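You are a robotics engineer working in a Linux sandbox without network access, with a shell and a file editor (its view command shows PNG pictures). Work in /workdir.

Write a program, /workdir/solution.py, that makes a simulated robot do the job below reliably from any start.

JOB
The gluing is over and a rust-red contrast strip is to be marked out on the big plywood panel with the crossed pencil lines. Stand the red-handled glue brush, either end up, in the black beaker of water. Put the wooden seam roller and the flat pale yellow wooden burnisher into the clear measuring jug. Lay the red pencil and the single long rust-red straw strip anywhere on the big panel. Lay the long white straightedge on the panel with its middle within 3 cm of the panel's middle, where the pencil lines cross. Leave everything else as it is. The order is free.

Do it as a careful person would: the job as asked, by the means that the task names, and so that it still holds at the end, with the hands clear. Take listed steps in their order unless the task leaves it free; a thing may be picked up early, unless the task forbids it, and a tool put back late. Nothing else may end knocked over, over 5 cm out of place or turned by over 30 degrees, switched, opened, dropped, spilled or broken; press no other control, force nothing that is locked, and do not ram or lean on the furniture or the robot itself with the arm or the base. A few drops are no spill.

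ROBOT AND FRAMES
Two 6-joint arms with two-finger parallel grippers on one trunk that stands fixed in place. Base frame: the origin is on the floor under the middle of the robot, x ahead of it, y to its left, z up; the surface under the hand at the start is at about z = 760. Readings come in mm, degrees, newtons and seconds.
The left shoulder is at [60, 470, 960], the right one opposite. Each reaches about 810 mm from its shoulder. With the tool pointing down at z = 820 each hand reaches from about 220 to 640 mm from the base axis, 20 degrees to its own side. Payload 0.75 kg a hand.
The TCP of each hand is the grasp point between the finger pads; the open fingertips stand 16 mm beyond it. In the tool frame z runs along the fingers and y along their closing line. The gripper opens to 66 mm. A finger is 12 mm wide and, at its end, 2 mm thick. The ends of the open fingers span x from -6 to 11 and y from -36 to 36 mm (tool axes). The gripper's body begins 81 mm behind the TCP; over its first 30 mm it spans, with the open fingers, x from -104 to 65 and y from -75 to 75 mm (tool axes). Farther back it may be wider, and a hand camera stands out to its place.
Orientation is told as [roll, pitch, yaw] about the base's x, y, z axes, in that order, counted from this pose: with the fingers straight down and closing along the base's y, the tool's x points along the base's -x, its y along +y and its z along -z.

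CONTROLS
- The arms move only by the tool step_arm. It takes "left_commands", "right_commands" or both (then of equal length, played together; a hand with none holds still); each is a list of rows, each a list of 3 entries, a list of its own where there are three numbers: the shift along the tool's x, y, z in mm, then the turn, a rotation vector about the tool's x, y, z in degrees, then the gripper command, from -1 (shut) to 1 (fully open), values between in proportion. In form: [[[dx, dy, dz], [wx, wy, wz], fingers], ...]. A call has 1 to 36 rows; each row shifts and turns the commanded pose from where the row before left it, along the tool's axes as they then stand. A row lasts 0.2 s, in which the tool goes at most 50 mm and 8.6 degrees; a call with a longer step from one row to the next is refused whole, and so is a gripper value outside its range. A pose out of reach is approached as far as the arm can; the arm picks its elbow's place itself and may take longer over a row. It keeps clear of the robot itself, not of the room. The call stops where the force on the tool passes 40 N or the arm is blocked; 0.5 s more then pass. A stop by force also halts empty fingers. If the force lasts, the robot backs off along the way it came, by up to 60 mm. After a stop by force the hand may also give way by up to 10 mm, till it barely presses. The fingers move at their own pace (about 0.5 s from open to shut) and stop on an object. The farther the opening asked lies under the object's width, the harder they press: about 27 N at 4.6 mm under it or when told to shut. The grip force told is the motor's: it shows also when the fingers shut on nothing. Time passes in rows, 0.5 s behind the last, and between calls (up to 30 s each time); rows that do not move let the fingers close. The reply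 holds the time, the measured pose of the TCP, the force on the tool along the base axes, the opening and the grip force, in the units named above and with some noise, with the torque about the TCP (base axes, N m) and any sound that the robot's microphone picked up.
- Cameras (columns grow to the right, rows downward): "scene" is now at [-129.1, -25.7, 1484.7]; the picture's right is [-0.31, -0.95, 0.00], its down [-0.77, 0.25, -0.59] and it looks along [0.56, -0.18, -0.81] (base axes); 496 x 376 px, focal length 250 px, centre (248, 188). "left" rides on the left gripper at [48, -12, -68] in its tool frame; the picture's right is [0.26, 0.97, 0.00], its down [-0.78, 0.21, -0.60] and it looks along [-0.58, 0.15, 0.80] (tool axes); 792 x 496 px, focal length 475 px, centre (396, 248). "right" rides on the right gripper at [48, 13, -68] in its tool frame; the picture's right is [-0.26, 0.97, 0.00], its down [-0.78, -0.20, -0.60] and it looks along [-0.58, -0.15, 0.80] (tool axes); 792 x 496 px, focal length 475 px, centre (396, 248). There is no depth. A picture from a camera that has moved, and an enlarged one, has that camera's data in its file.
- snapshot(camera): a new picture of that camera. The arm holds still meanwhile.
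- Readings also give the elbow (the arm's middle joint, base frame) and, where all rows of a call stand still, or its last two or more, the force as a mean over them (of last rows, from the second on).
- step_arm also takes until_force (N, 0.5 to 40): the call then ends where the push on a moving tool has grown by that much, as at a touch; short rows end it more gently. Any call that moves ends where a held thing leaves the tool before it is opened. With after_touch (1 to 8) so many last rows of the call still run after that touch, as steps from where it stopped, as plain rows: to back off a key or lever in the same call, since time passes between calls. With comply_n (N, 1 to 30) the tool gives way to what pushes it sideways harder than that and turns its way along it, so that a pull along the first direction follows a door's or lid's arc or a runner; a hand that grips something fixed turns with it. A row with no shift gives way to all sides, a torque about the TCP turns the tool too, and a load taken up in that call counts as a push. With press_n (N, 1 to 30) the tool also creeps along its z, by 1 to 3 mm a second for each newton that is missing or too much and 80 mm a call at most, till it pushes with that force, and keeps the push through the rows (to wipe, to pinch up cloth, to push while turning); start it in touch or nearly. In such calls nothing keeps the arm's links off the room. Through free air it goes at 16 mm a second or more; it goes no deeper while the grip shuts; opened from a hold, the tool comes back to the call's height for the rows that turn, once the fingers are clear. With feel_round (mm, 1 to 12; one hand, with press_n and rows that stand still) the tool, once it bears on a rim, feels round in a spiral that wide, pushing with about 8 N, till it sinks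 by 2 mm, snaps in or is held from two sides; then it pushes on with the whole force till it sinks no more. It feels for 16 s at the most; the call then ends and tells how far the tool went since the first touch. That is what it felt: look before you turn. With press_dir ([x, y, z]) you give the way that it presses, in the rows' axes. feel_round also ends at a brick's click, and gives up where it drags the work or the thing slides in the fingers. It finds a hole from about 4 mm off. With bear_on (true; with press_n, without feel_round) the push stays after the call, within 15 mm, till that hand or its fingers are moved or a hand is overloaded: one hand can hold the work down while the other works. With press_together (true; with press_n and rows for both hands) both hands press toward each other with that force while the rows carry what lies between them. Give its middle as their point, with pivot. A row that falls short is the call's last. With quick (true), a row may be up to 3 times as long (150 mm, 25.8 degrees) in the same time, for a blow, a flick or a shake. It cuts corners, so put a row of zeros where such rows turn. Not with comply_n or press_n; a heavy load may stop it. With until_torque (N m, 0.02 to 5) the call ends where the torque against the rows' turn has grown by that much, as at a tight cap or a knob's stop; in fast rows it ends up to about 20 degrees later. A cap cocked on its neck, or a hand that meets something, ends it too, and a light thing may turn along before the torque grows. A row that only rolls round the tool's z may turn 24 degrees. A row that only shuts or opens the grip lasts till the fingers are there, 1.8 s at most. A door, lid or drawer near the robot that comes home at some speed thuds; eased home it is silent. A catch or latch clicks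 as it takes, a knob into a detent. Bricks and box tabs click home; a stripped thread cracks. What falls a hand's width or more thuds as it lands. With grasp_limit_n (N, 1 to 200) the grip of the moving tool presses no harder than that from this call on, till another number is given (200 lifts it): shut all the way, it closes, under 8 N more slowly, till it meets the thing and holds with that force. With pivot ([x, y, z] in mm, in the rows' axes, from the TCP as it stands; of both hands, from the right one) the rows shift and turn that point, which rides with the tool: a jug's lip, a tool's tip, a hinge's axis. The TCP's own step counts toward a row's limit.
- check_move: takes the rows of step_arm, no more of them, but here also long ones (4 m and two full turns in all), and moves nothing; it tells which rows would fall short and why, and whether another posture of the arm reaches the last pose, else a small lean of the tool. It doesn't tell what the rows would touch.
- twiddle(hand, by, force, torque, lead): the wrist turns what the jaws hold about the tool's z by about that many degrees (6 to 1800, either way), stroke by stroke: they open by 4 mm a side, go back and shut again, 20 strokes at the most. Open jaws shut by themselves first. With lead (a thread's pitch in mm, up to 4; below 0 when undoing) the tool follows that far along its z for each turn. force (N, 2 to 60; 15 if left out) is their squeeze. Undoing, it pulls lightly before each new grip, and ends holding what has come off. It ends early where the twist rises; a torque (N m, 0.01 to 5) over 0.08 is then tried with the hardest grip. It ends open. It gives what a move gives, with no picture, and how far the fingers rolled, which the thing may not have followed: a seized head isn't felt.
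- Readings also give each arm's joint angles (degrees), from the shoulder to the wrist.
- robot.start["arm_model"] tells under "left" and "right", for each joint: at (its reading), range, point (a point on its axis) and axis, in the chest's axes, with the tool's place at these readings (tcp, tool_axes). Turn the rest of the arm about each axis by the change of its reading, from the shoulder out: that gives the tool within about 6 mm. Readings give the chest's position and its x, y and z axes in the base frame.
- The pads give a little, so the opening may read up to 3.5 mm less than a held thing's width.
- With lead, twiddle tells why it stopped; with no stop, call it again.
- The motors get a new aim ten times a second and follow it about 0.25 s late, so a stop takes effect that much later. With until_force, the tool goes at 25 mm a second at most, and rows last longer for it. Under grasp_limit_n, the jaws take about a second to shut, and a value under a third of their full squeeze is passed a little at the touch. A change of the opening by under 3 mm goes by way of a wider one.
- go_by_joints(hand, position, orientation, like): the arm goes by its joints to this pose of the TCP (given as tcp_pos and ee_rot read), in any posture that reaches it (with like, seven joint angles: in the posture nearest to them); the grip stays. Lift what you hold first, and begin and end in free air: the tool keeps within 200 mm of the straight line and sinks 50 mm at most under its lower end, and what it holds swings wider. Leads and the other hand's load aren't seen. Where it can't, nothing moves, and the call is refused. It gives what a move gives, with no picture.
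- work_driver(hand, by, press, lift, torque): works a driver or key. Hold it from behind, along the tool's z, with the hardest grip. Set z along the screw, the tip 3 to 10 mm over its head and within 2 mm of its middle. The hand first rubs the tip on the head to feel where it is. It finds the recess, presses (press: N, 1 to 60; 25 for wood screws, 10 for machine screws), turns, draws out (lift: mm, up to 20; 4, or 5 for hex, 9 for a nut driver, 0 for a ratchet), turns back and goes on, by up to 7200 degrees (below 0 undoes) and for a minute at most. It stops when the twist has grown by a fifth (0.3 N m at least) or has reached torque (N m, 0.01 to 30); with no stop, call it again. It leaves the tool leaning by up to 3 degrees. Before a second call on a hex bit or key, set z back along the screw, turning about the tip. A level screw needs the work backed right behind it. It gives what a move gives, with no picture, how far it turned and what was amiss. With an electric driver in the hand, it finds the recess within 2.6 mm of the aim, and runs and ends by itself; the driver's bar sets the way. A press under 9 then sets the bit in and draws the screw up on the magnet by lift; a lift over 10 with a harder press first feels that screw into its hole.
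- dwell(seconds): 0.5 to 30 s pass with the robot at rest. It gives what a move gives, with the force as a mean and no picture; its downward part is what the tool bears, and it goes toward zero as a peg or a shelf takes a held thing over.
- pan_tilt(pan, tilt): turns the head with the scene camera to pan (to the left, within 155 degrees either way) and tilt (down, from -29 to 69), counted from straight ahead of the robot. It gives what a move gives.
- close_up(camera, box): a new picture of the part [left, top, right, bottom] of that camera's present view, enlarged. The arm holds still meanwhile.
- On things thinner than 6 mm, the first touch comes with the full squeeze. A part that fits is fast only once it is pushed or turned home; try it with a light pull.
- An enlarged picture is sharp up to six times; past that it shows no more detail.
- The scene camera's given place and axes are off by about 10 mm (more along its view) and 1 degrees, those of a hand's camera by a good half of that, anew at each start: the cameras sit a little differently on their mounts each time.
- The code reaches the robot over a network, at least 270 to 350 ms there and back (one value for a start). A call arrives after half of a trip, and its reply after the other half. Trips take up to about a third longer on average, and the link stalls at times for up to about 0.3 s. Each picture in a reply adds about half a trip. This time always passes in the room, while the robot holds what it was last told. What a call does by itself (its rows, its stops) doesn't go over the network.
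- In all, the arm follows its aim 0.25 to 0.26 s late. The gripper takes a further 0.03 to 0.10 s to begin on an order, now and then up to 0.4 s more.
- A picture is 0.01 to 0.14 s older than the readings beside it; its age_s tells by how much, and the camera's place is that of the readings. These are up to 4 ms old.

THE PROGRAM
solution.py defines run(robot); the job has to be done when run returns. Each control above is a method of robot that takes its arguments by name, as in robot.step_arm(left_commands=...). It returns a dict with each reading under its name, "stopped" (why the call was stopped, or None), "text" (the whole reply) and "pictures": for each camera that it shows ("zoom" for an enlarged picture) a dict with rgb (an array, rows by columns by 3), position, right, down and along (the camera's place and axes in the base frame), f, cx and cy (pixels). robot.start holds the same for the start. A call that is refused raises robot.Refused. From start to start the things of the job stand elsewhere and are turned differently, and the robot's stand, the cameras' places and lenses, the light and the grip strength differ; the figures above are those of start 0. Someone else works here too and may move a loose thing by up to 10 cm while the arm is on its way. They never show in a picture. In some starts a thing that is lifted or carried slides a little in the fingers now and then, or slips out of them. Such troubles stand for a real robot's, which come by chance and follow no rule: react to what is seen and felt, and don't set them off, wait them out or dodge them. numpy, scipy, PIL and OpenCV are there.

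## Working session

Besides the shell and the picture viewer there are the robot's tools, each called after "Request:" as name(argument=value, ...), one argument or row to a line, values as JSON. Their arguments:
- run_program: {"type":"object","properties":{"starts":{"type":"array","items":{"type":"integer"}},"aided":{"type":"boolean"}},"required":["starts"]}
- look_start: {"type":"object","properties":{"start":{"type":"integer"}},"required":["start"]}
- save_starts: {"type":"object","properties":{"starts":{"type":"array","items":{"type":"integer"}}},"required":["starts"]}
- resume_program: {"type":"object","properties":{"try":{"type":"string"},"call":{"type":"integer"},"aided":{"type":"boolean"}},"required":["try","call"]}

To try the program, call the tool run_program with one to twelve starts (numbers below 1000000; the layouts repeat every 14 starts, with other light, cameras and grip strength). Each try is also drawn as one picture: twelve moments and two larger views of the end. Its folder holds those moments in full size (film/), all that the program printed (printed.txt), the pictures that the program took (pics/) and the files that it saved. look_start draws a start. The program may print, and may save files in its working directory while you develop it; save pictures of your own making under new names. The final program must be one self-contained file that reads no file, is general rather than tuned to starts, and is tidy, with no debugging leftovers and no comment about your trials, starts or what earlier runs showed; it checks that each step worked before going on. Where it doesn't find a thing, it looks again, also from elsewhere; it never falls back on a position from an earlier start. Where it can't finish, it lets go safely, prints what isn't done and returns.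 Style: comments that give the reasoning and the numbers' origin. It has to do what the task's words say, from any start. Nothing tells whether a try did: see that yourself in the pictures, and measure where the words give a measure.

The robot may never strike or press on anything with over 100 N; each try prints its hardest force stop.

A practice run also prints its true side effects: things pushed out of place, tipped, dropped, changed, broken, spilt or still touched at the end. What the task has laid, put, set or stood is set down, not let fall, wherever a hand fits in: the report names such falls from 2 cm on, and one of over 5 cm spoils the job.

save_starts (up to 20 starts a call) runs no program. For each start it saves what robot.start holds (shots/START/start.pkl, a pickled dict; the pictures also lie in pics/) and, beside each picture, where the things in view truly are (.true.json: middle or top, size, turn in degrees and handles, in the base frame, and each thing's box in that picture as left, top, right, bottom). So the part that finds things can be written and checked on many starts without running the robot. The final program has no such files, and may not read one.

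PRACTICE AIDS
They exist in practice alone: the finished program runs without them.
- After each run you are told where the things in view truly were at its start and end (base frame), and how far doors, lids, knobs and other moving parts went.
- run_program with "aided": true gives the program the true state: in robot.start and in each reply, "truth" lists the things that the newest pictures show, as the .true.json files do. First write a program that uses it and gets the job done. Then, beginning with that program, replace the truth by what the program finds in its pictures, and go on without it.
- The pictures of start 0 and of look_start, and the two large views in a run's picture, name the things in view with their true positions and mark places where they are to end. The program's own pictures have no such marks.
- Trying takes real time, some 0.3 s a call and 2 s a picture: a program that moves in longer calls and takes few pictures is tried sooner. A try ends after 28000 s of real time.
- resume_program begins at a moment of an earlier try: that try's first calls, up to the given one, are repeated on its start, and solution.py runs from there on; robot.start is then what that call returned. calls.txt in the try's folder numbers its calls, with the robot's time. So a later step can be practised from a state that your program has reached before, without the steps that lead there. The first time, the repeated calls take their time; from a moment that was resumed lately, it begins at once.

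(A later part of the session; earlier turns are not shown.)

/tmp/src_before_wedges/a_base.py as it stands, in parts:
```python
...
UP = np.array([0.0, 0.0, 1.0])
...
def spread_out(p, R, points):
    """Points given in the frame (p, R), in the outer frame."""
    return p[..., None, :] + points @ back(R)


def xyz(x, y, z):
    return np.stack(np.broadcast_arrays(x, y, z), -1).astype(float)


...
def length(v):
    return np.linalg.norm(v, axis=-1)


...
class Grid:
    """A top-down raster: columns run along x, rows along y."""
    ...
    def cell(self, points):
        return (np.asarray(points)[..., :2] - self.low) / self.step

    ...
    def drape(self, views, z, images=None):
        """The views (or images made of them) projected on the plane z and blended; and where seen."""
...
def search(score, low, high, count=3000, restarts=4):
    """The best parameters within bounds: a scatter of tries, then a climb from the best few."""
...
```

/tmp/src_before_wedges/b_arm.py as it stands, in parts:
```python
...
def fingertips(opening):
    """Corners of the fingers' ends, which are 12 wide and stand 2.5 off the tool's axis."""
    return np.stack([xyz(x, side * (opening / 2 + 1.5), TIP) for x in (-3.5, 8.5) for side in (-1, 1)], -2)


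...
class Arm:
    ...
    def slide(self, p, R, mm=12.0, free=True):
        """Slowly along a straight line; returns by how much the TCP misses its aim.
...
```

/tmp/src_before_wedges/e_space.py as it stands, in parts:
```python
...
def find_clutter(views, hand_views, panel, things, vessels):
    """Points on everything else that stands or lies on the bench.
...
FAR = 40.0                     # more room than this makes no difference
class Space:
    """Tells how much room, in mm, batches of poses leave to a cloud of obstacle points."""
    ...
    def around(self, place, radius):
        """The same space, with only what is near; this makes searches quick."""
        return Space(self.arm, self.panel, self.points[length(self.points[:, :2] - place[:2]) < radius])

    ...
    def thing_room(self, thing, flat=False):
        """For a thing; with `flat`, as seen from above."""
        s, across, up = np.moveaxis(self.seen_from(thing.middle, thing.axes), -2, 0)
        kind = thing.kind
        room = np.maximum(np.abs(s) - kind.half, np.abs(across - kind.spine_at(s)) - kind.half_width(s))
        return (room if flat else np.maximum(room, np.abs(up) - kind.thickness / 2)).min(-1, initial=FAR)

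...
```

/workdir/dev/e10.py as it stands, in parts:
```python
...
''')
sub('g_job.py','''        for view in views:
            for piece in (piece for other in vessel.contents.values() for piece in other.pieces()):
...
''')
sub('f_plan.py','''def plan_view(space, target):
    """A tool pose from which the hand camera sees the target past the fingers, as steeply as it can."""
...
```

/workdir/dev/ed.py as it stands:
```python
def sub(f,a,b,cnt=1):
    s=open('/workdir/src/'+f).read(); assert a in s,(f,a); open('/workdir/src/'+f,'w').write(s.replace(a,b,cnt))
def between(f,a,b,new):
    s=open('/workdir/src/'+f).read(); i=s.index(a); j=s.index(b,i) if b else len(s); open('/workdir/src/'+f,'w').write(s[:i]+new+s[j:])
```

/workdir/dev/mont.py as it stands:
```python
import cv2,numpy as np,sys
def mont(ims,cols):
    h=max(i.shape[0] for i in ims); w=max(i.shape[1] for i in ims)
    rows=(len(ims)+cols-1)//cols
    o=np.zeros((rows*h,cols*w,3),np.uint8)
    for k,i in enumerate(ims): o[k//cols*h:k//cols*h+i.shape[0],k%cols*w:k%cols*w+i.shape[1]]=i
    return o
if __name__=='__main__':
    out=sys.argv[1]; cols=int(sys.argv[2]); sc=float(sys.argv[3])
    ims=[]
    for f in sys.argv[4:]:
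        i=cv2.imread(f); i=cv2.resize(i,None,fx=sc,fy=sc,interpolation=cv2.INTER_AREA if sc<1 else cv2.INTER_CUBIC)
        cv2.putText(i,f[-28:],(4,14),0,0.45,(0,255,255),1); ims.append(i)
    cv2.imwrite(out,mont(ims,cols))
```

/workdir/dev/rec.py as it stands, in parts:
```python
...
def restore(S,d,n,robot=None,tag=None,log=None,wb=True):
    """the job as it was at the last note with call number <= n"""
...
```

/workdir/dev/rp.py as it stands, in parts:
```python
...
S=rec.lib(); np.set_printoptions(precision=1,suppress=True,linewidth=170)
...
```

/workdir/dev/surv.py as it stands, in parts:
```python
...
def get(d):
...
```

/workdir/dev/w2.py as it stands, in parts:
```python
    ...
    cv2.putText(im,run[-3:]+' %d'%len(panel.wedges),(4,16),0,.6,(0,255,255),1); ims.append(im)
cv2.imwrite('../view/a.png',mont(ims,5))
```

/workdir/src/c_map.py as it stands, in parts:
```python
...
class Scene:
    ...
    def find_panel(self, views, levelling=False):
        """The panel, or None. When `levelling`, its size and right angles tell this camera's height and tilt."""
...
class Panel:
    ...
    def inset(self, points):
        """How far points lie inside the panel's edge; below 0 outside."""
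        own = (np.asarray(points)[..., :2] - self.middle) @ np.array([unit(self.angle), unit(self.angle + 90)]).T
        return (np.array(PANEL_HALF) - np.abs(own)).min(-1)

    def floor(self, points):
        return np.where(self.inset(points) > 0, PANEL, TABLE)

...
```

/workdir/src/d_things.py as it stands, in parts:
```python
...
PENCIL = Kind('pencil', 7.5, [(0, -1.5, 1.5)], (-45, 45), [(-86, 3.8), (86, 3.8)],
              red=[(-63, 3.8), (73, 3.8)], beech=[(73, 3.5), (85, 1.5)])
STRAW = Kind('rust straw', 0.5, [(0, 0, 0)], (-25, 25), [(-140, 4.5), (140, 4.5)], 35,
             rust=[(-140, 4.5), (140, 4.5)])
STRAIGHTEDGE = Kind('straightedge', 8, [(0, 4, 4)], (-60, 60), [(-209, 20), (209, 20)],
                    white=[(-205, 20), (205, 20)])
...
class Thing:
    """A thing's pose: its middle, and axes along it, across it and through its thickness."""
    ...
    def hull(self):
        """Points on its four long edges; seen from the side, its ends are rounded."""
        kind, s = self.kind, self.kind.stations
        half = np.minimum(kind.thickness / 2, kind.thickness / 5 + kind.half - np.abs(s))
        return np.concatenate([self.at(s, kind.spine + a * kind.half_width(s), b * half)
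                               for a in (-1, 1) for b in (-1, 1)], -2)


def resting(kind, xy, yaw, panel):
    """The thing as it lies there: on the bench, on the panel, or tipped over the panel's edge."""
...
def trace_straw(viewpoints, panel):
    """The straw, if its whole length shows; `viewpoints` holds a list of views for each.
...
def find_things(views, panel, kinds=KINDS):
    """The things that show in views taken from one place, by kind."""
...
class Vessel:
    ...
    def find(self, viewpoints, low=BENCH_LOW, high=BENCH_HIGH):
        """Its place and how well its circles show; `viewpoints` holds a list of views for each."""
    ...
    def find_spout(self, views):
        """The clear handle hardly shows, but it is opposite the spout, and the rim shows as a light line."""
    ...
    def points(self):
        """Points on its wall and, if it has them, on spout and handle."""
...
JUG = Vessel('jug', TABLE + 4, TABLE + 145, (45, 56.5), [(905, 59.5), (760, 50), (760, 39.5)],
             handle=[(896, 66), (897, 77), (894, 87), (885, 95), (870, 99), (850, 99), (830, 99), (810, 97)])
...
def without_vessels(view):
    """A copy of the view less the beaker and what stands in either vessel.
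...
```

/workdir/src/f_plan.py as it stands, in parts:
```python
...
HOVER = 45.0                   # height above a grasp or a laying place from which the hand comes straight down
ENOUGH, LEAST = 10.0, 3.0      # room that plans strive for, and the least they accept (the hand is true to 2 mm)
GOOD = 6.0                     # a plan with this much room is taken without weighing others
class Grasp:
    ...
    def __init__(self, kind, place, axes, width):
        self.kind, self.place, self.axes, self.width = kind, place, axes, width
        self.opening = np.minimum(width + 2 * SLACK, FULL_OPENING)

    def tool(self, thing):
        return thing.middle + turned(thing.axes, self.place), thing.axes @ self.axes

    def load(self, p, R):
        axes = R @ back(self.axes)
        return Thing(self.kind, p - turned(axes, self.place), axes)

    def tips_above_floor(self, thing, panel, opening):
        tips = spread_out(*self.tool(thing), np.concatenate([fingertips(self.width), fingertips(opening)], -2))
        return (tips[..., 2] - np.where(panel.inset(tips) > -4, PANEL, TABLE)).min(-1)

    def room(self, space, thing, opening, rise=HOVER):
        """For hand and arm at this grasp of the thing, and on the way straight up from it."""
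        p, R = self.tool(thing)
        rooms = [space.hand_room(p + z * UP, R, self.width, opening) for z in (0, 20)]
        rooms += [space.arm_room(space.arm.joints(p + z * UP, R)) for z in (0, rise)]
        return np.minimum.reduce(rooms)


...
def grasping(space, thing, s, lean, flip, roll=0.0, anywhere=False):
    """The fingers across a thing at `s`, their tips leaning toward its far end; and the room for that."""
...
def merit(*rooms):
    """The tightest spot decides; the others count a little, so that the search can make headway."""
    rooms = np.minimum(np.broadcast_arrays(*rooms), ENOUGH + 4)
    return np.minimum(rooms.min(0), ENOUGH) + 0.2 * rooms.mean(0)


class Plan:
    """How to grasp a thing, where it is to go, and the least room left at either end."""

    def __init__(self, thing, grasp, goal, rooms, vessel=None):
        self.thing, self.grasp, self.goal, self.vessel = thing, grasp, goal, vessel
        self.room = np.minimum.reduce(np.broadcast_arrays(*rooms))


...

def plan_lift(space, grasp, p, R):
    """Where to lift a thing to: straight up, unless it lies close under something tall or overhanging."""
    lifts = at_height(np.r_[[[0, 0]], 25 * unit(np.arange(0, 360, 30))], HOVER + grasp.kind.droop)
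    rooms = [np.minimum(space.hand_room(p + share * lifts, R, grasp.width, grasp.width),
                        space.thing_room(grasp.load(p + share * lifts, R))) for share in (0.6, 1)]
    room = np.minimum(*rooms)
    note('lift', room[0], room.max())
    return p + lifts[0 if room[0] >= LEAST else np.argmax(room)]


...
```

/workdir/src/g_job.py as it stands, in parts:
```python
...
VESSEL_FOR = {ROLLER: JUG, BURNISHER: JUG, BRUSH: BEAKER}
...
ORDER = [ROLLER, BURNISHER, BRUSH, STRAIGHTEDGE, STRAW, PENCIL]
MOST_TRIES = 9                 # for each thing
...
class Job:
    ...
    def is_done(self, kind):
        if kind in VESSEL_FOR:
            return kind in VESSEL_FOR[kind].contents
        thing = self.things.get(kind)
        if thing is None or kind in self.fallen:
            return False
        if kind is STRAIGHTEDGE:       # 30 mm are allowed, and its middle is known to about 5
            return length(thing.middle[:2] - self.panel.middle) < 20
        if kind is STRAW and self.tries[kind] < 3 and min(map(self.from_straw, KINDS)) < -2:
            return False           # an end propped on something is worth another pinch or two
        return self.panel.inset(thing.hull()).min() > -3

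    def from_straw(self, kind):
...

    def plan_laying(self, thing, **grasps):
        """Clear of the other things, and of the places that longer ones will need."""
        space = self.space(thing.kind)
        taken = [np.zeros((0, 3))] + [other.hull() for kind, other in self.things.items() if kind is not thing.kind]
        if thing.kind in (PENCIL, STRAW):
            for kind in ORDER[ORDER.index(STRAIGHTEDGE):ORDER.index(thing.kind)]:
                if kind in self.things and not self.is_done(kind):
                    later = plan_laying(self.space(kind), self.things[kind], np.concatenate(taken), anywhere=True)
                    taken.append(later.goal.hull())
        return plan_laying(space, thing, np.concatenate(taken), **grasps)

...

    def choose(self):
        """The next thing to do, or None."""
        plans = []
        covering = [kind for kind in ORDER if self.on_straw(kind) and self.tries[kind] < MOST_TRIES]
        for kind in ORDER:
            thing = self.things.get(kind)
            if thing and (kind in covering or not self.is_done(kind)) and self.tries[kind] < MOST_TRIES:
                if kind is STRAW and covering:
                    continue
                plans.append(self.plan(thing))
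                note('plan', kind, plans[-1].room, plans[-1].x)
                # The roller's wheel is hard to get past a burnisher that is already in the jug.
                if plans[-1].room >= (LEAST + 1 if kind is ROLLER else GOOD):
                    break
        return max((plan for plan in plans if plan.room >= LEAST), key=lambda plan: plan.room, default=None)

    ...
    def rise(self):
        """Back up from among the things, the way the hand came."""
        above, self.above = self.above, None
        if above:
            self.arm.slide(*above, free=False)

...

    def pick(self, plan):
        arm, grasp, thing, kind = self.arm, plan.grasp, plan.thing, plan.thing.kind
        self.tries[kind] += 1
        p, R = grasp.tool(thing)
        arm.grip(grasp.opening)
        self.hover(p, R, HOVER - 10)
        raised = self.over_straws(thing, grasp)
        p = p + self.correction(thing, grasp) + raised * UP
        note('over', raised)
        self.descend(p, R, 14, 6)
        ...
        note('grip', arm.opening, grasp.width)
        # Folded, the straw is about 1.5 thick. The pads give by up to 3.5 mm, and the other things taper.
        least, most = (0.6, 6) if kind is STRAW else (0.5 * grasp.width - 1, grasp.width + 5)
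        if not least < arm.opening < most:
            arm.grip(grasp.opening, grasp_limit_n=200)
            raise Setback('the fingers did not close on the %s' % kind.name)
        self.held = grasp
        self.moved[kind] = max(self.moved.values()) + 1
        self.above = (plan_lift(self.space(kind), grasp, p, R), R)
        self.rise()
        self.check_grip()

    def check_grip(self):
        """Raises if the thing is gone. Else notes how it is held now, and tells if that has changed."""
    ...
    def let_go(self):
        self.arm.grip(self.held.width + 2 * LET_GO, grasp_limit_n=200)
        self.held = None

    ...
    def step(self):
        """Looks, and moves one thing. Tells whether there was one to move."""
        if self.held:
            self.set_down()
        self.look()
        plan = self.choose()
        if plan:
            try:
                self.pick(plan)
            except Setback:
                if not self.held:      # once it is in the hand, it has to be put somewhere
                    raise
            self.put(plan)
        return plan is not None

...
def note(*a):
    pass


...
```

```bash
cd /workdir; sed -n '215,460p' runs/035_start302/calls.txt | awk '{printf "%s:%s ",$1,substr($4,1,4)} END{print ""}'; ls runs/035_start302/pics | grep png | awk -F_ '$1>230' | sed 's/.png//' | tr '\n' ' '; cat dev/ends.py; sed -n 225,402p src/d_things.py
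```

```text
215:step 216:step 217:step 218:step 219:step 220:step 221:clos 222:clos 223:clos 224:clos 225:clos 226:clos 227:step 228:step 229:step 230:snap 231:step 232:step 233:step 234:step 235:step 236:step 237:step 238:step 239:step 240:step 241:step 242:step 243:step 244:step 245:step 246:step 247:step 248:clos 249:clos 250:clos 251:clos 252:clos 253:clos 254:step 255:step 256:snap 257:step 258:step 259:snap 260:step 261:step 262:snap 263:step 264:step 265:snap 266:step 267:step 268:snap 269:step 270:step 271:snap 272:step 273:step 274:snap 275:step 276:step 277:snap 278:step 279:step 280:snap 281:step 282:step 283:step 284:snap 285:step 286:step 287:step 288:step 289:step 290:step 291:step 292:step 293:step 294:step 295:step 296:step 297:step 298:step 299:clos 300:clos 301:clos 302:clos 303:clos 304:clos 305:step 306:step 307:snap 308:step 309:step 310:snap 311:step 312:step 313:snap 314:step 315:step 316:snap 317:step 318:step 319:snap 320:step 321:step 322:snap 323:step 324:step 325:step 326:snap 327:step 328:step 329:clos 330:clos 331:clos 332:clos 333:clos 334:clos 335:step 336:step 337:snap 338:step 339:step 340:snap 341:step 342:step 343:snap 344:step 345:step 346:snap 347:step 348:step 349:snap 350:step 351:step 352:snap 353:step 354:step 355:snap 356:step 357:step 358:snap 359:step 360:step 361:snap 362:step 363:step 364:step 365:snap 366:step 367:step 368:clos 369:clos 370:clos 371:clos 372:clos 373:clos 374:step 375:step 376:snap 377:step 378:step 379:step 380:snap 381:step 382:step 383:step 384:snap 385:step 386:step 387:snap 388:step 389:step 390:snap 391:step 392:step 393:snap 394:step 395:step 396:snap 397:step 398:step 399:snap 400:step 401:step 402:snap 403:step 404:step 405:step 406:snap 407:step 408:step 409:step 410:step 411:step 412:step 413:step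 414:step 415:step 416:step 417:step 418:step 419:step 420:step 421:step 422:step 423:step 424:clos 425:clos 426:clos 427:clos 428:clos 429:clos 430:step 431:step 432:snap 433:step 434:step 435:step 436:snap 437:step 438:step 439:step 440:step 441:step 442:step 443:step 444:step 445:step 446:step 447:step 448:step 449:step 450:clos 451:clos 452:clos 453:clos 454:clos 455:clos 456:step 457:step 458:snap 459:step 
231_zoom 236_right 251_zoom 252_zoom 253_zoom 254_zoom 255_zoom 256_zoom 261_right 280_zoom 281_zoom 282_zoom 283_zoom 284_zoom 285_zoom 289_right 292_right 295_right 298_right 301_right 304_right 308_right 311_right 314_right 319_right 334_zoom 335_zoom 336_zoom 337_zoom 338_zoom 339_zoom 343_right 346_right 349_right 352_right 355_right 358_right 363_right 366_zoom 367_zoom 368_zoom 369_zoom 370_zoom 371_zoom 374_right 378_right 381_right 384_right 387_right 390_right 393_right 396_right 400_right 404_right 407_zoom 408_zoom 409_zoom 410_zoom 411_zoom 412_zoom 416_right 420_right 424_right 427_right 430_right 434_right 437_right 440_right 443_right 447_right 466_zoom 467_zoom 468_zoom 469_zoom 470_zoom 471_zoom 474_right 479_right 493_zoom 494_zoom 495_zoom 496_zoom 497_zoom 498_zoom 501_right """python ends.py runglob: the last head close-ups of each try (panel, jug)"""
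import sys,glob,cv2,json,numpy as np
from mont import mont
ims=[]
for d in sorted(sum((glob.glob('/workdir/runs/'+a) for a in sys.argv[1:]),[])):
    import rec; S=globals().get('S') or rec.lib()
    Z=sorted(glob.glob(d+'/pics/*_zoom.png'),key=lambda f:int(f.split('/')[-1].split('_')[0]))[-6:]
    V=[S.View(dict(json.load(open(f[:-4]+'.json')),rgb=cv2.imread(f))) for f in Z]
    g=S.Grid((270,-520),(860,200),1.5); im=g.drape(V,S.PANEL)[0].astype(np.uint8)[::-1].copy()
    cv2.putText(im,d.split('start')[-1],(4,470),0,.7,(0,255,255),2); ims.append(im)
cv2.imwrite('/workdir/view/a.png',mont(ims,min(len(ims),4 if len(ims)<=8 else 5)))
            continue
        poses = np.concatenate([np.c_[grid.xy[cells], grain[cells] + flip + skew]
                                for flip in (0, 180) for skew in (-8, 0, 8)])
        scores = sum(sample(maps[tint], grid.cell(probe_points(probes, poses, PANEL))) @ probes[:, 2]
                     for tint, probes in kind.probes.items())
        for _ in range(8):
            x = poses[np.argmax(scores)]
            along, across = (np.abs((poses[:, :2] - x[:2]) @ unit(x[2] + way)) for way in (0, 90))
            scores[(along < kind.half) & (across < 15) & (np.abs(wrap(poses[:, 2] - x[2])) < 25)] = -np.inf
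            # Its height, and which parts of it show, depend on its place; so only a fit that stays put counts.
            match = resting(kind, x[:2], x[2], panel)
            for again in (False, True, True):
                before, match = match, refine(match, views, panel)
                if match.score < 0.3:
                    break
                if again and length(match.middle - before.middle) < 4:
                    matches.append(match)
                    break
    found = {}
    for match in sorted(matches, key=lambda thing: -thing.score):
        if match.score > FOUND and match.kind not in found and not any(map(match.is_taken_for, found.values())):
            found[match.kind] = match
    return found


class Vessel:
    """A round vessel: inner radius at its floor and rim, and the circles (z, radius) that show."""

    def __init__(self, name, floor, rim, radii, circles, handle=None):
        self.name, self.floor, self.rim, self.radii = name, floor, rim, radii
        self.circles, self.handle = circles, handle
        self.xy, self.spout, self.contents = None, None, {}

    def radius(self, z):
        return np.interp(z, (self.floor, self.rim), self.radii)

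    def find(self, viewpoints, low=BENCH_LOW, high=BENCH_HIGH):
        """Its place and how well its circles show; `viewpoints` holds a list of views for each."""
        grid = Grid(np.array(low) - 70, np.array(high) + 70, 1.5)
        total = 0.0
        for views in viewpoints:
            for z, radius in self.circles:
                rgb, seen = grid.drape(views, z)
                # Both vessels are colourless and dim, which the round rolls of tape are not.
                plain = ~grow(~seen | (np.ptp(rgb, axis=2) > 0.2 * rgb.max(2) + 14) | (rgb.mean(2) > 190), 2)
                gy, gx = np.gradient(blur(np.log(rgb.mean(2) + 10), 0.7))
                edge = (gx + 1j * gy) ** 2
                edge = edge / (np.abs(edge) + 0.025 ** 2) * plain       # strong edges count no more than fair ones
                reach = int(radius / grid.step) + 3
                y, x = np.mgrid[-reach:reach + 1, -reach:reach + 1]
                ring = np.exp(-(np.hypot(x, y) - radius / grid.step) ** 2 / 1.5)
                ring = ring / ring.sum() * np.exp(2j * np.arctan2(y, x))
                for part in (np.real, np.imag):
                    total = total + cv2.filter2D(part(edge).astype(np.float32), -1, part(ring).astype(np.float32),
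                                                 borderType=cv2.BORDER_CONSTANT)
        peak = np.array(cv2.minMaxLoc(total)[3])
        near = np.clip(total - 0.8 * total.max(), 0, None) * (length(grid.xy - grid.place(peak)) < 5)
        return np.tensordot(near, grid.xy, 2) / (near.sum() + 1e-9), total.max() / len(self.circles) / len(viewpoints)

    def rim_radius(self, way):
        """The spout is a bulge of 10.5 mm in the jug's rim."""
        return self.circles[0][1] + 10.5 * np.exp(-(wrap(way) / 16) ** 2)

    def find_spout(self, views):
        """The clear handle hardly shows, but it is opposite the spout, and the rim shows as a light line."""
        ways, aside = np.arange(0, 360, 3), np.arange(-18, 19, 3)
        radii = self.rim_radius(aside) + np.array([-3.5, -0.5, 2.5])[:, None, None]
        line = at_height(self.xy + radii[..., None] * unit(ways[:, None] + aside), self.rim)
        total = 0.0
        for view in views:
            pixels = view.pixel(line)
            level = sample(np.log(blur(view.rgb.mean(2), 0.6) + 10), pixels)
            total = total + ((level[1] - level[::2].max(0)).clip(0, 0.05) * (view.margin(pixels[1]) > 6)).sum(1)
        return ways[np.argmax(total)]

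    def points(self):
        """Points on its wall and, if it has them, on spout and handle."""
        heights = np.r_[self.rim - np.array([0, 10, 25, 45, 65]), np.arange(TABLE + 3, self.rim - 75, 20)]
        points = [at_height(self.xy + (self.radius(z) + 1.5) * unit(np.arange(0, 360, 8)), z) for z in heights]
        if self.handle:
            aside = np.arange(-18, 19, 6)
            points.append(at_height(self.xy + self.rim_radius(aside)[:, None] * unit(self.spout + aside), self.rim))
            z, r = np.array(self.handle, float).T
            points += [at_height(self.xy - r[:, None] * unit(self.spout) + across * unit(self.spout + 90), z)
                       for across in (-13, 0, 13)]
        return np.concatenate(points)

    def content_points(self):
        return np.concatenate([np.zeros((0, 3))] + [thin_out(thing.hull(), 5) for thing in self.contents.values()])


# Sizes as measured in the pictures; the handle's outside as (z, distance from the jug's axis).
JUG = Vessel('jug', TABLE + 4, TABLE + 145, (45, 56.5), [(905, 59.5), (760, 50), (760, 39.5)],
             handle=[(896, 66), (897, 77), (894, 87), (885, 95), (870, 99), (850, 99), (830, 99), (810, 97)])
BEAKER = Vessel('beaker', TABLE + 4, TABLE + 85, (26, 33), [(844, 35), (809, 31), (762, 29)])


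def without_vessels(view):
    """A copy of the view less the beaker and what stands in either vessel.

    The beaker's edge would pass for the end of a thing behind it, and the brush in it for the pencil.
    """
    view = copy(view)
    view.clear = view.clear.copy()
    view.hide(BEAKER.points())
    for thing in chain(JUG.contents.values(), BEAKER.contents.values()):
        for piece in thing.pieces():
            view.hide(piece, border=3)
    return view


class Likeness:
    """Rates batches of poses of a thing off the bench, held or standing, against some views.

    A thing in plain view scores nearly 1, and one that is not there below 0.
    """

    def __init__(self, kind, views, place):
        self.kind, self.parts = kind, []
        for view in views:
            # Under the hand and in a vessel it is dark, so these tests go by the colour's ratios alone.
            r, g, b = blur(view.rgb, 0.8).transpose(2, 0, 1)
            hue = (g - b) / np.maximum(r - b, 1)
            red = ramp((r - g) / (r + 12), 0.2, 0.3) * ramp(hue, 0.26, 0.18)
            wood = ramp((g - b) / (r + 25), 0.14, 0.22) * ramp(hue, 0.33, 0.43)
            pixels_per_mm = view.f / length(place - view.place)
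            self.parts += [(view, probes, blur(red if tint == 'red' else wood, 0.8 * pixels_per_mm))
                           for tint, probes in kind.probes.items()]
        self.most = 0.65 * sum((probes[:, 2] > 0).sum() for _, probes, _ in self.parts)

    def __call__(self, things):
        total = 0.0
        for view, probes, image in self.parts:
            s, across, weight = probes[:, :3].T
            spine = things.at(s)
            normal = np.cross(things.axes[..., 0], things.middle - view.place)
            side = normal / length(normal)[..., None]
            # The probes are turned to face the camera and drawn in to the width that it sees.
            w, facing = self.kind.half_width(s), (side * things.axes[..., 1]).sum(-1, keepdims=True) ** 2
            seen = np.sqrt(w ** 2 * facing + np.minimum(w, self.kind.thickness / 2) ** 2 * (1 - facing))
            pixels = view.pixel(spine + side[:, None] * (across + across.clip(-w, w) * (seen / w - 1))[..., None])
            tinted = sample(image, pixels)
            # A part seen end-on covers few pixels, and counts the less for it.
            share = length(normal)[:, None] / length(spine - view.place) * (view.margin(pixels) > 2)
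            total = total + (np.where(weight > 0, tinted - 0.35, -0.5 * tinted) * share).sum(1)
        return total / self.most


def standing(kind, vessel, down, tilt, toward, spin, foot, aside, gap):
    """A thing with its `down` end (1 or -1) `gap` above the vessel's floor and its top tilted `toward`."""
    # Without spin, the face that lay upward, and the hand with it, looks away from the tilt.
    axes = rot('z', toward) @ rot('y', tilt) @ rot('z', spin + 90 * (down + 1)) @ rot('y', 90 * down)
    lowest = Thing(kind, np.zeros(3), axes).hull()[..., 2].min(-1)
    middle = turned(rot('z', toward), xyz(foot, aside, 0)) - (kind.half * down)[..., None] * axes[..., 0]
    return Thing(kind, at_height(vessel.xy + middle[..., :2], vessel.floor + gap - lowest), axes)


def find_standing(kind, vessel, views):
    """The pose, leaning on the vessel's wall, in which the thing fits the views best."""
    for view in views:
        for piece in (piece for other in vessel.contents.values() for piece in other.pieces()):
            view.hide(piece)
    likeness = Likeness(kind, views, at_height(vessel.xy, vessel.rim))
    low, high = vessel.radii

    def build(x):
        down, foot_way, foot_out, top_way, top_out, spin, gap = x.T
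        foot = np.sqrt(foot_out)[..., None] * (low - 3) * unit(foot_way)
        run = top_out[..., None] * unit(top_way) - foot
        toward, tilt = bearing(run), np.degrees(np.arctan2(length(run), vessel.rim - vessel.floor))
        return standing(kind, vessel, np.where(down > 0, 1, -1), tilt, toward, spin,
                        (foot * unit(toward)).sum(-1), (foot * unit(toward + 90)).sum(-1), gap)

    x = search(lambda x: likeness(build(x)), [-1, -200, 0, -200, 0.5 * high, -100, 0],
               [1, 200, 1, 200, high + 10, 100, 12], count=10000, restarts=6)
    thing = build(x)
    thing.score = likeness(build(x[None]))[0] * len(views)      # the views' evidence adds up
    return thing
```

View /workdir/runs/035_start302/film.png

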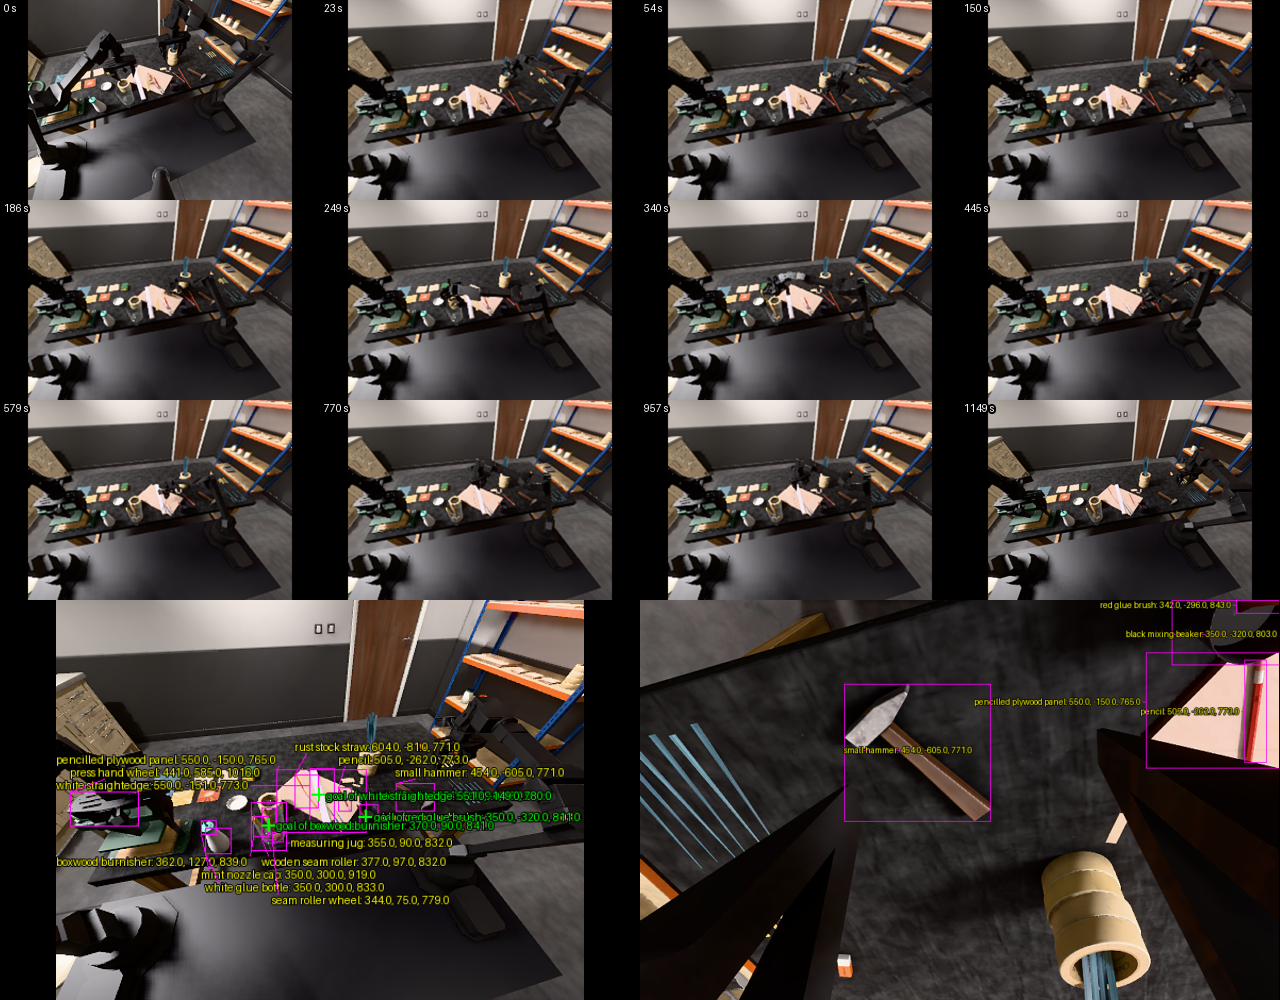

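```bash
cd /workdir/dev; cat > w4.py <<'E'
from surv import *
import sys
sc,panel,F,sv,vw=get('035_start302')
ims=[]
for s in sv[-7:]:
    views=vw(s); panel=sc.find_panel(views) or panel
    g=S.Grid((280,-530),(830,90),1.1)
    im=np.ascontiguousarray(g.drape(views,S.PANEL)[0][...,::-1].clip(0,255).astype(np.uint8))
    st=S.trace_straw([views],panel); th=S.find_things(views,panel,[S.STRAW]).get(S.STRAW)
    print(s[0],st and (st.middle,st.yaw,panel.inset(st.hull()).min()), th and (th.middle,th.yaw,th.score))
    cv2.putText(im,str(s[0]),(4,16),0,.6,(0,255,255),1); ims.append(im)
cv2.imwrite('../view/a.png',mont(ims,4))
E
python w4.py; sed -n 140,215p ../src/d_things.py
```

```text
251 (array([ 454.7, -484.9,  760.2]), np.float64(-2.6614935042862133), np.float64(-204.2891743537097)) (array([ 455.7, -485.9,  760.2]), np.float64(-2.749917675911742), np.float64(0.8971727207822948))
280 None None
334 None None
366 None None
407 None None
466 None (array([659.8, -74.5, 769.2]), np.float64(-168.15060869029466), np.float64(0.528025451392376))
493 None (array([660. , -74.4, 769.2]), np.float64(-168.17740143506936), np.float64(0.5302952192501733))
        sources = []
        for view in compress(views, seen.any(1)):
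            view.tints = view.tints or tints(view.rgb)
            far = (((points - view.place) @ thing.axes)[:, :2] * probes[:, 3:]).sum(1) > 0
            image = blur(view.tints[tint], 0.8 * view.f / length(thing.middle - view.place))
            sources.append((view, points[:, 2] + kind.contour_height(probes[:, 0], far), image))
        parts += [(probes, sources)] if sources else []
    weight = sum((probes[:, 2] > 0).sum() for probes, _ in parts)
    wanted = share * sum((probes[:, 2] > 0).sum() for probes in kind.probes.values())
    if weight < wanted / 2:
        return Thing(kind, thing.middle, thing.axes, 0.0)

    def match(poses):
        total = 0.0
        for probes, sources in parts:
            # A probe is read in whichever views show it, as it may slide from one close-up into the next.
            # Where none does, the thing is as likely to be there as not.
            tinted, shown = 0.5e-3 * (probes[:, 2] > 0), 1e-3
            for view, heights, image in sources:
                pixels = view.pixel(probe_points(probes, poses, heights))
                shows = view.margin(pixels) > 2
                tinted, shown = tinted + shows * sample(image, pixels), shown + shows
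            total = total + (tinted / shown) @ probes[:, 2]
        return total / weight

    # What the views leave open stays as it was: a shift of 10 mm costs a little of the score.
    scale = np.array([10, 10, 600 / kind.half])
    best = climb(lambda poses: match(poses) - 0.01 * (((poses - start) / scale) ** 2).sum(1),
                 start, 0.35 * scale, 7, 120)
    # Only the ends tell the place along it, so that is searched by itself.
    slides = np.arange(-kind.half, kind.half, 1.0) if slide else np.zeros(1)
    poses = best + slides[:, None] * np.r_[unit(best[2]), 0]
    scores = match(poses)
    moved = np.abs((poses - start)[:, :2] @ unit(best[2])) / kind.half
    best = poses[np.argmax(ndimage.gaussian_filter1d(scores, 2) - 0.1 * moved)]
    found = resting(kind, best[:2], best[2], panel)
    found.score = scores.max() * min(weight / wanted, 1)
    return found


def trace_straw(viewpoints, panel):
    """The straw, if its whole length shows; `viewpoints` holds a list of views for each.

    Once pinched it is kinked and twisted and fits no outline, but it is still the one long thin
    rust line. It is glossy: the part that glares from one viewpoint has to come from another.
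    """
    def direction(points):
        return bearing(np.linalg.svd(points - points.mean(0), full_matrices=False)[2][0])

    grid = Grid((BENCH_EDGE, BENCH_LOW[1]), BENCH_HIGH, 1.5)
    for floor in (TABLE, PANEL):
        maps = [tints(grid.drape(views, floor + 1.5)[0]) for views in viewpoints]
        # Fringes of that colour also run along the pencil, and fainter ones along shadows.
        reds = [ndimage.binary_opening(m['red'] > 0.5, np.ones((3, 3))) for m in maps]
        line = np.any([(m['rust'] > 0.8) & ~grow(red, 2) for m, red in zip(maps, reds)], 0)
        blobs = ndimage.label(grow(line | np.any(reds, 0), 6))[0][line]
        for blob in np.nonzero(np.bincount(blobs) > 200)[0]:
            xy = grid.xy[line][blobs == blob]
            s = xy @ unit(direction(xy))
            off = np.abs(s - (s.min() + s.max()) / 2)
            middle = np.argsort(off)[:40]
            inset = panel.inset(xy[middle].mean(0))
            whole = 1.8 < np.ptp(s) / STRAW.half < 2.2 and off[middle].max() < 22
            if whole and len(xy) * grid.step ** 2 < 20 * np.ptp(s) and (inset < 0 if floor == TABLE else inset > -15):
                # Its pose is that of the middle piece, where it is gripped; the rest is kept as its shape.
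                straw = resting(STRAW, xy[middle].mean(0), direction(xy[off < 30]), panel)
                along, across = ((xy - straw.middle[:2]) @ straw.axes[:2, :2]).T
                STRAW.bend_to(np.array([np.median(across[np.argsort(np.abs(along - s))[:25]]) for s in STRAW.stations]))
                return straw
    return None


def find_things(views, panel, kinds=KINDS):
    """The things that show in views taken from one place, by kind."""
    grid = Grid((BENCH_EDGE, BENCH_LOW[1]), BENCH_HIGH, 1.5)
    maps = tints(grid.drape(views, PANEL + 2)[0])
```

View /workdir/view/a.png

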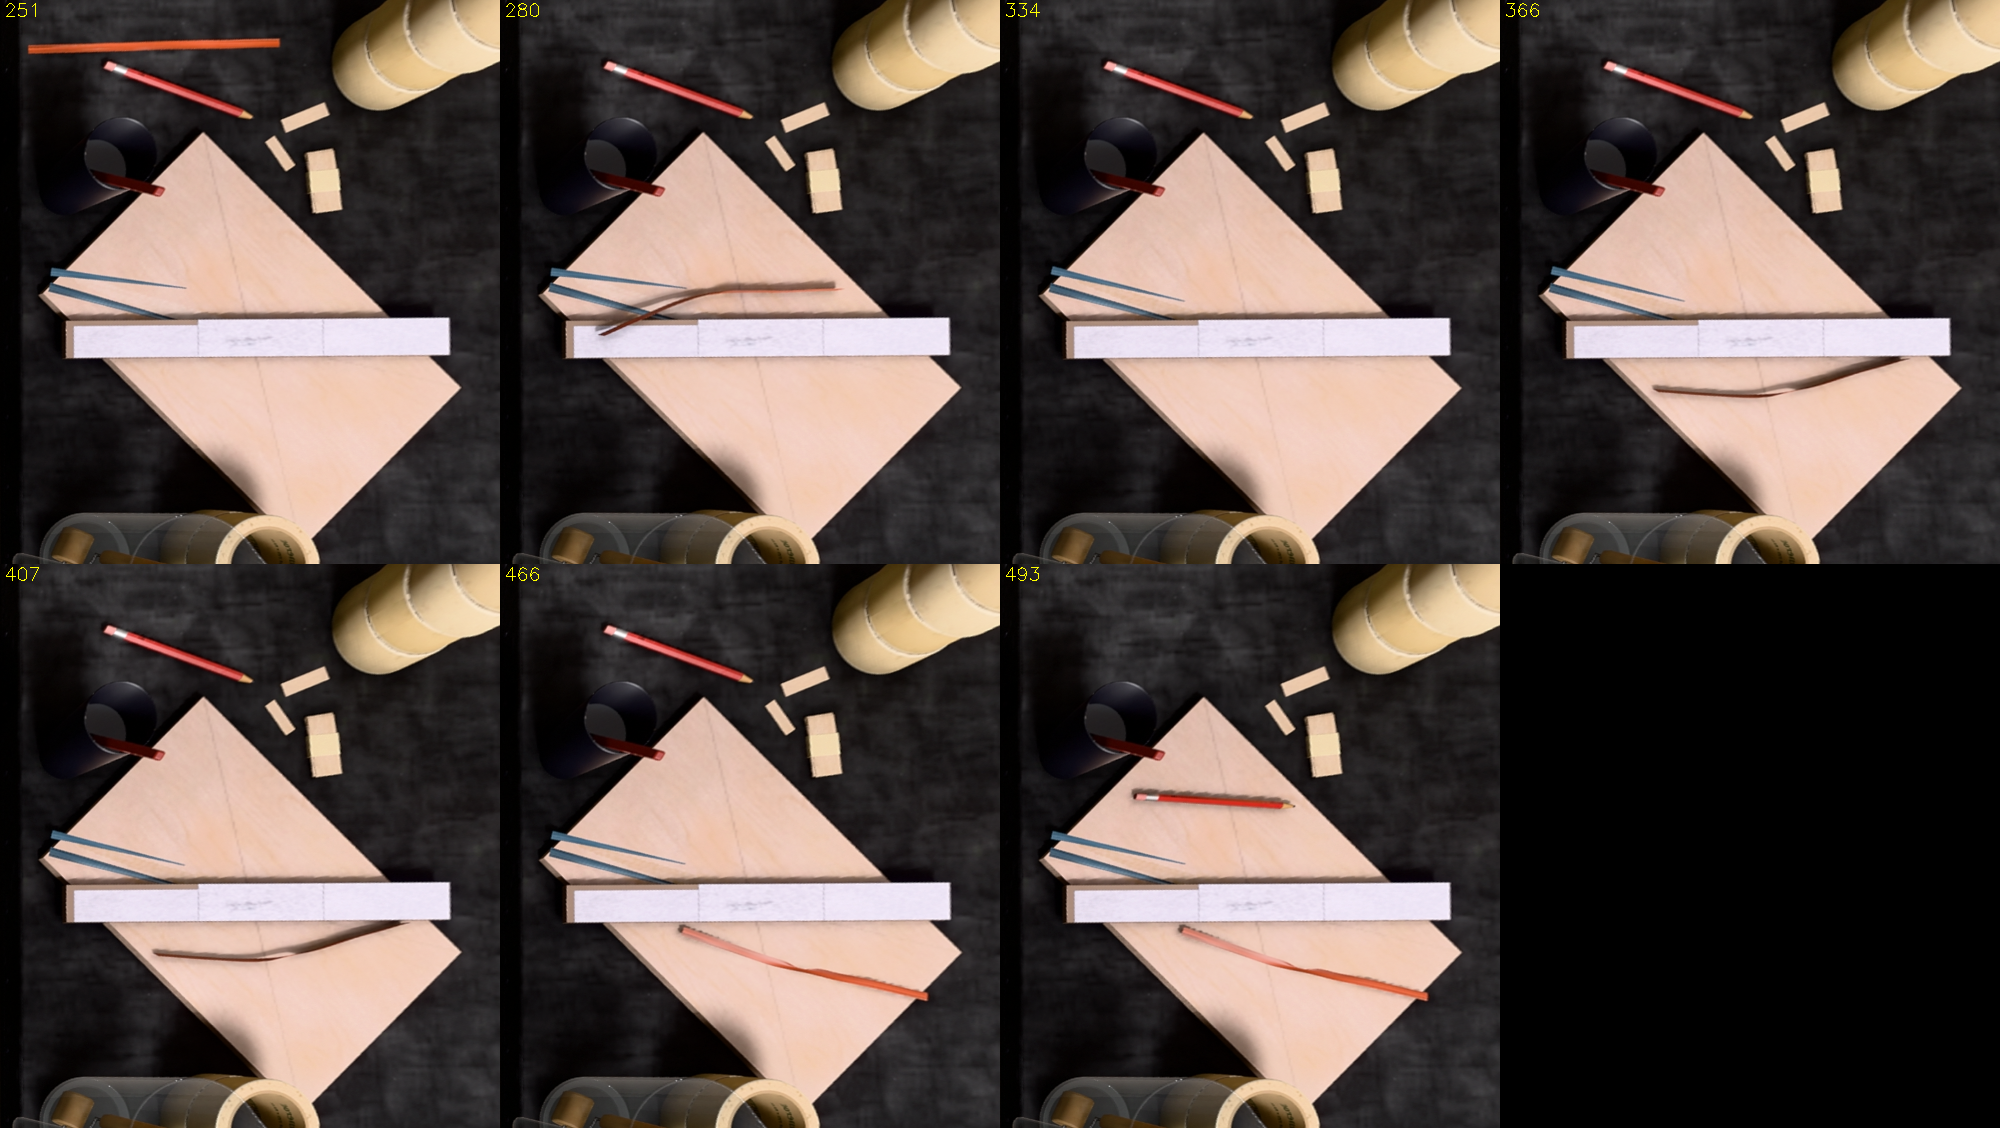

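```bash
cd /workdir/dev; cp -r ../src /tmp/src_v3; python - <<'E'
from ed import *
sub('f_plan.py',"""    def __init__(self, thing, grasp, goal, rooms, vessel=None):
        self.thing, self.grasp, self.goal, self.vessel = thing, grasp, goal, vessel
""","""    def __init__(self, thing, grasp, goal, rooms, vessel=None, dragged=False):
        self.thing, self.grasp, self.goal, self.vessel, self.dragged = thing, grasp, goal, vessel, dragged
""")
sub('f_plan.py',"""def plan_lift(""",'''def plan_dragging(space, thing, taken):
    """Out of a tight or far spot, a short way toward the panel's middle, by any part that can be gripped."""
    kind, panel = thing.kind, space.panel
    here = space.around(thing.middle, kind.half + 220)
    height = here.points[:, 2] - panel.floor(here.points)
    flat = Space(space.arm, panel, here.points[height < 16])
    ground = Space(space.arm, panel, np.concatenate([here.points[(height >= 16) & (height < 70)], taken]))

    def build(x):
        s, lean, flip, roll, dx, dy = x.T
        grasp, picking = grasping(here, thing, s, lean, flip, roll)
        midway, goal = (Thing(kind, thing.middle + xyz(share * dx, share * dy, DRAG_LIFT), thing.axes)
                        for share in (0.5, 1))
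        free = np.minimum(ground.thing_room(midway, flat=True), ground.thing_room(goal, flat=True))
        rooms = [picking, free + 5] + [grasp.room(here, place, grasp.opening) for place in (midway, goal)]
        cost = 0.03 * length(goal.middle[..., :2] - panel.middle) + 0.05 * (FAR - free) + 0.01 * np.abs(s)
        cost += 0.03 * np.abs(lean) + 0.1 * np.abs(roll) + 0.15 * np.maximum(ENOUGH - flat.thing_room(goal, True), 0)
        return Plan(thing, grasp, goal, rooms, dragged=True), merit(*rooms) - cost

    most = np.array([kind.half - 15, 45, 1, 14, 60, 60])
    x = search(lambda x: build(x)[1], -most, most, count=6000)
    plan = build(x)[0]
    plan.goal = resting(kind, plan.goal.middle[:2], thing.yaw, panel)
    plan.goal.middle[2] += max(1 - plan.grasp.tips_above_floor(plan.goal, panel, plan.grasp.opening), 0)
    note('drag', plan.room, x)
    return plan


def plan_lift(''')
sub('f_plan.py',"""ENOUGH, LEAST =""","""DRAG_LIFT = 12.0               # enough for the fingertips to pass over the panel's edge
ENOUGH, LEAST =""")

between('g_job.py',"    def plan_laying(self","    def choose(self)",'''    def taken(self, kind):
        """Points on the other things."""
        others = [thing.hull() for thing in self.things.values() if thing.kind is not kind]
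        return np.concatenate(others + [np.zeros((0, 3))])

    def plan_laying(self, thing, **grasps):
        """Clear of the other things, and of the places that longer ones will need."""
        taken = self.taken(thing.kind)
        if thing.kind in (PENCIL, STRAW):
            for kind in ORDER[ORDER.index(STRAIGHTEDGE):ORDER.index(thing.kind)]:
                if kind in self.things and not self.is_done(kind):
                    later = plan_laying(self.space(kind), self.things[kind], taken, anywhere=True)
                    taken = np.r_[taken, later.goal.hull()]
        return plan_laying(self.space(thing.kind), thing, taken, **grasps)

    def plan_standing(self, thing):
        space, vessel = self.space(thing.kind), VESSEL_FOR[thing.kind]
        direct = plan_standing(space, thing, vessel)
        note('direct', thing.kind, direct.room, direct.x)
        if direct.room >= GOOD or self.tries[thing.kind] > MOST_TRIES - 2:
            return direct
        # It may lie badly for the grasp that would suit the vessel; then it is first laid down anew.
        best = plan_standing(space, thing, vessel, anywhere=True)
        turning = self.plan_laying(thing, then=best.grasp)
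        note('ideal', best.room, best.x, 'turning', turning.room)
        turning.room = min(turning.room, best.room - 1)
        return turning if turning.room > direct.room else direct

    def plan(self, thing):
        plan = self.plan_standing(thing) if thing.kind in VESSEL_FOR else self.plan_laying(thing)
        note('plan', thing.kind, plan.room, plan.x)
        if plan.room < LEAST and thing.kind is not STRAW:
            plan = plan_dragging(self.space(thing.kind), thing, self.taken(thing.kind))
            plan.room = min(plan.room, LEAST + 1)      # so that other work goes first, which may make room
        return plan

''')
sub('g_job.py',"""                note('plan', kind, plans[-1].room, plans[-1].x)
""","")
sub('g_job.py',"    def pick(self, plan):\n","    def take_hold(self, plan):\n        \"\"\"Shuts the fingers on the thing; returns the pose at which they did.\"\"\"\n")
sub('g_job.py',"""        self.above = (plan_lift(self.space(kind), grasp, p, R), R)
        self.rise()
        self.check_grip()
""",'''        return p, R

    def pick(self, plan):
        p, R = self.take_hold(plan)
        self.above = (plan_lift(self.space(plan.thing.kind), plan.grasp, p, R), R)
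        self.rise()
        self.check_grip()

    def drag(self, plan):
        """Gripped by one end a heavy thing would tip, so it is kept low, and its other end may trail."""
        start, end = self.take_hold(plan), plan.grasp.tool(plan.goal)
        for (p, R), lift in ((start, DRAG_LIFT), (end, DRAG_LIFT), (end, 0)):
            self.above = (p + HOVER * UP, R)
            self.arm.slide(p + lift * UP, R, mm=8, free=lift > 0)
        self.let_go()
        self.things[plan.thing.kind] = plan.goal
        self.rise()
''')
sub('g_job.py',"""        if plan:
            try:
                self.pick(plan)""","""        if plan and plan.dragged:
            self.drag(plan)
        elif plan:
            try:
                self.pick(plan)""")
sub('g_job.py',"""        return self.panel.inset(thing.hull()).min() > -3
""","""        # An end that just overhangs does no harm, though a second try is made to avoid it.
        return self.panel.inset(thing.hull()).min() > (-3 if self.tries[kind] < 2 else -20)
""")
E
cat > t145.py <<'E'
from surv import *
import sys,time
S.note=lambda *a:print(*[rec.fmt(v) for v in a])
run=sys.argv[1]; sc,panel,F,sv,vw=get(run); d=glob.glob('/workdir/runs/'+run+'*')[0]
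# any recorded arm will do for the mount; its errors are fitted anew on this run's hand pictures
log=rec.load('/workdir/runs/034_start148'); job=rec.restore(S,'/workdir/runs/034_start148',46,tag='plan',log=log); arm=job.arm
arm.errors=np.zeros(18); job.scene=sc; job.hand_views=[]
views=vw(sv[int(sys.argv[2])]); job.panel=sc.find_panel(views)
for V in (S.JUG,S.BEAKER): V.xy=V.find([views])[0]; V.contents={}
S.JUG.spout=S.JUG.find_spout(views)
job.things=S.find_things([S.without_vessels(v) for v in views],job.panel,[S.STRAIGHTEDGE,S.PENCIL,S.STRAW])
job.clutter=S.find_clutter(views,[],job.panel,job.things.values(),(S.JUG,S.BEAKER))
t=job.things[S.STRAIGHTEDGE]; print(t.middle,t.yaw,t.score)
t0=time.time(); pl=job.plan(t); print(pl.room,pl.dragged,pl.goal.middle,time.time()-t0)
g=S.Grid((220,-430),(830,160),0.7)
im=np.ascontiguousarray(g.drape(views,S.PANEL)[0][...,::-1].clip(0,255).astype(np.uint8))
sp=job.space(S.STRAIGHTEDGE)
for P,c in ((sp.points,(0,160,0)),(t.hull(),(255,0,255)),(pl.goal.hull(),(255,255,0)),(S.spread_out(*pl.grasp.tool(t),np.r_[S.fingertips(pl.grasp.opening),S.HAND_CORNERS]),(0,255,255))):
    for u in g.cell(P): cv2.circle(im,tuple(np.rint(u).astype(int)),1 if P is sp.points else 2,c,-1)
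cv2.imwrite('../view/a.png',im)
E
python t145.py 035_start145 -1
```

```text
[453.4 -23.8 771.2] -176.51896555162492 0.7365578762703288
plan straight 7.7 [12.5 2.8 0.80 -13.1 0.45 3.0 -1.2]
7.664865493774414 False [ 532.7 -184.6  778. ] 8.752060413360596
```

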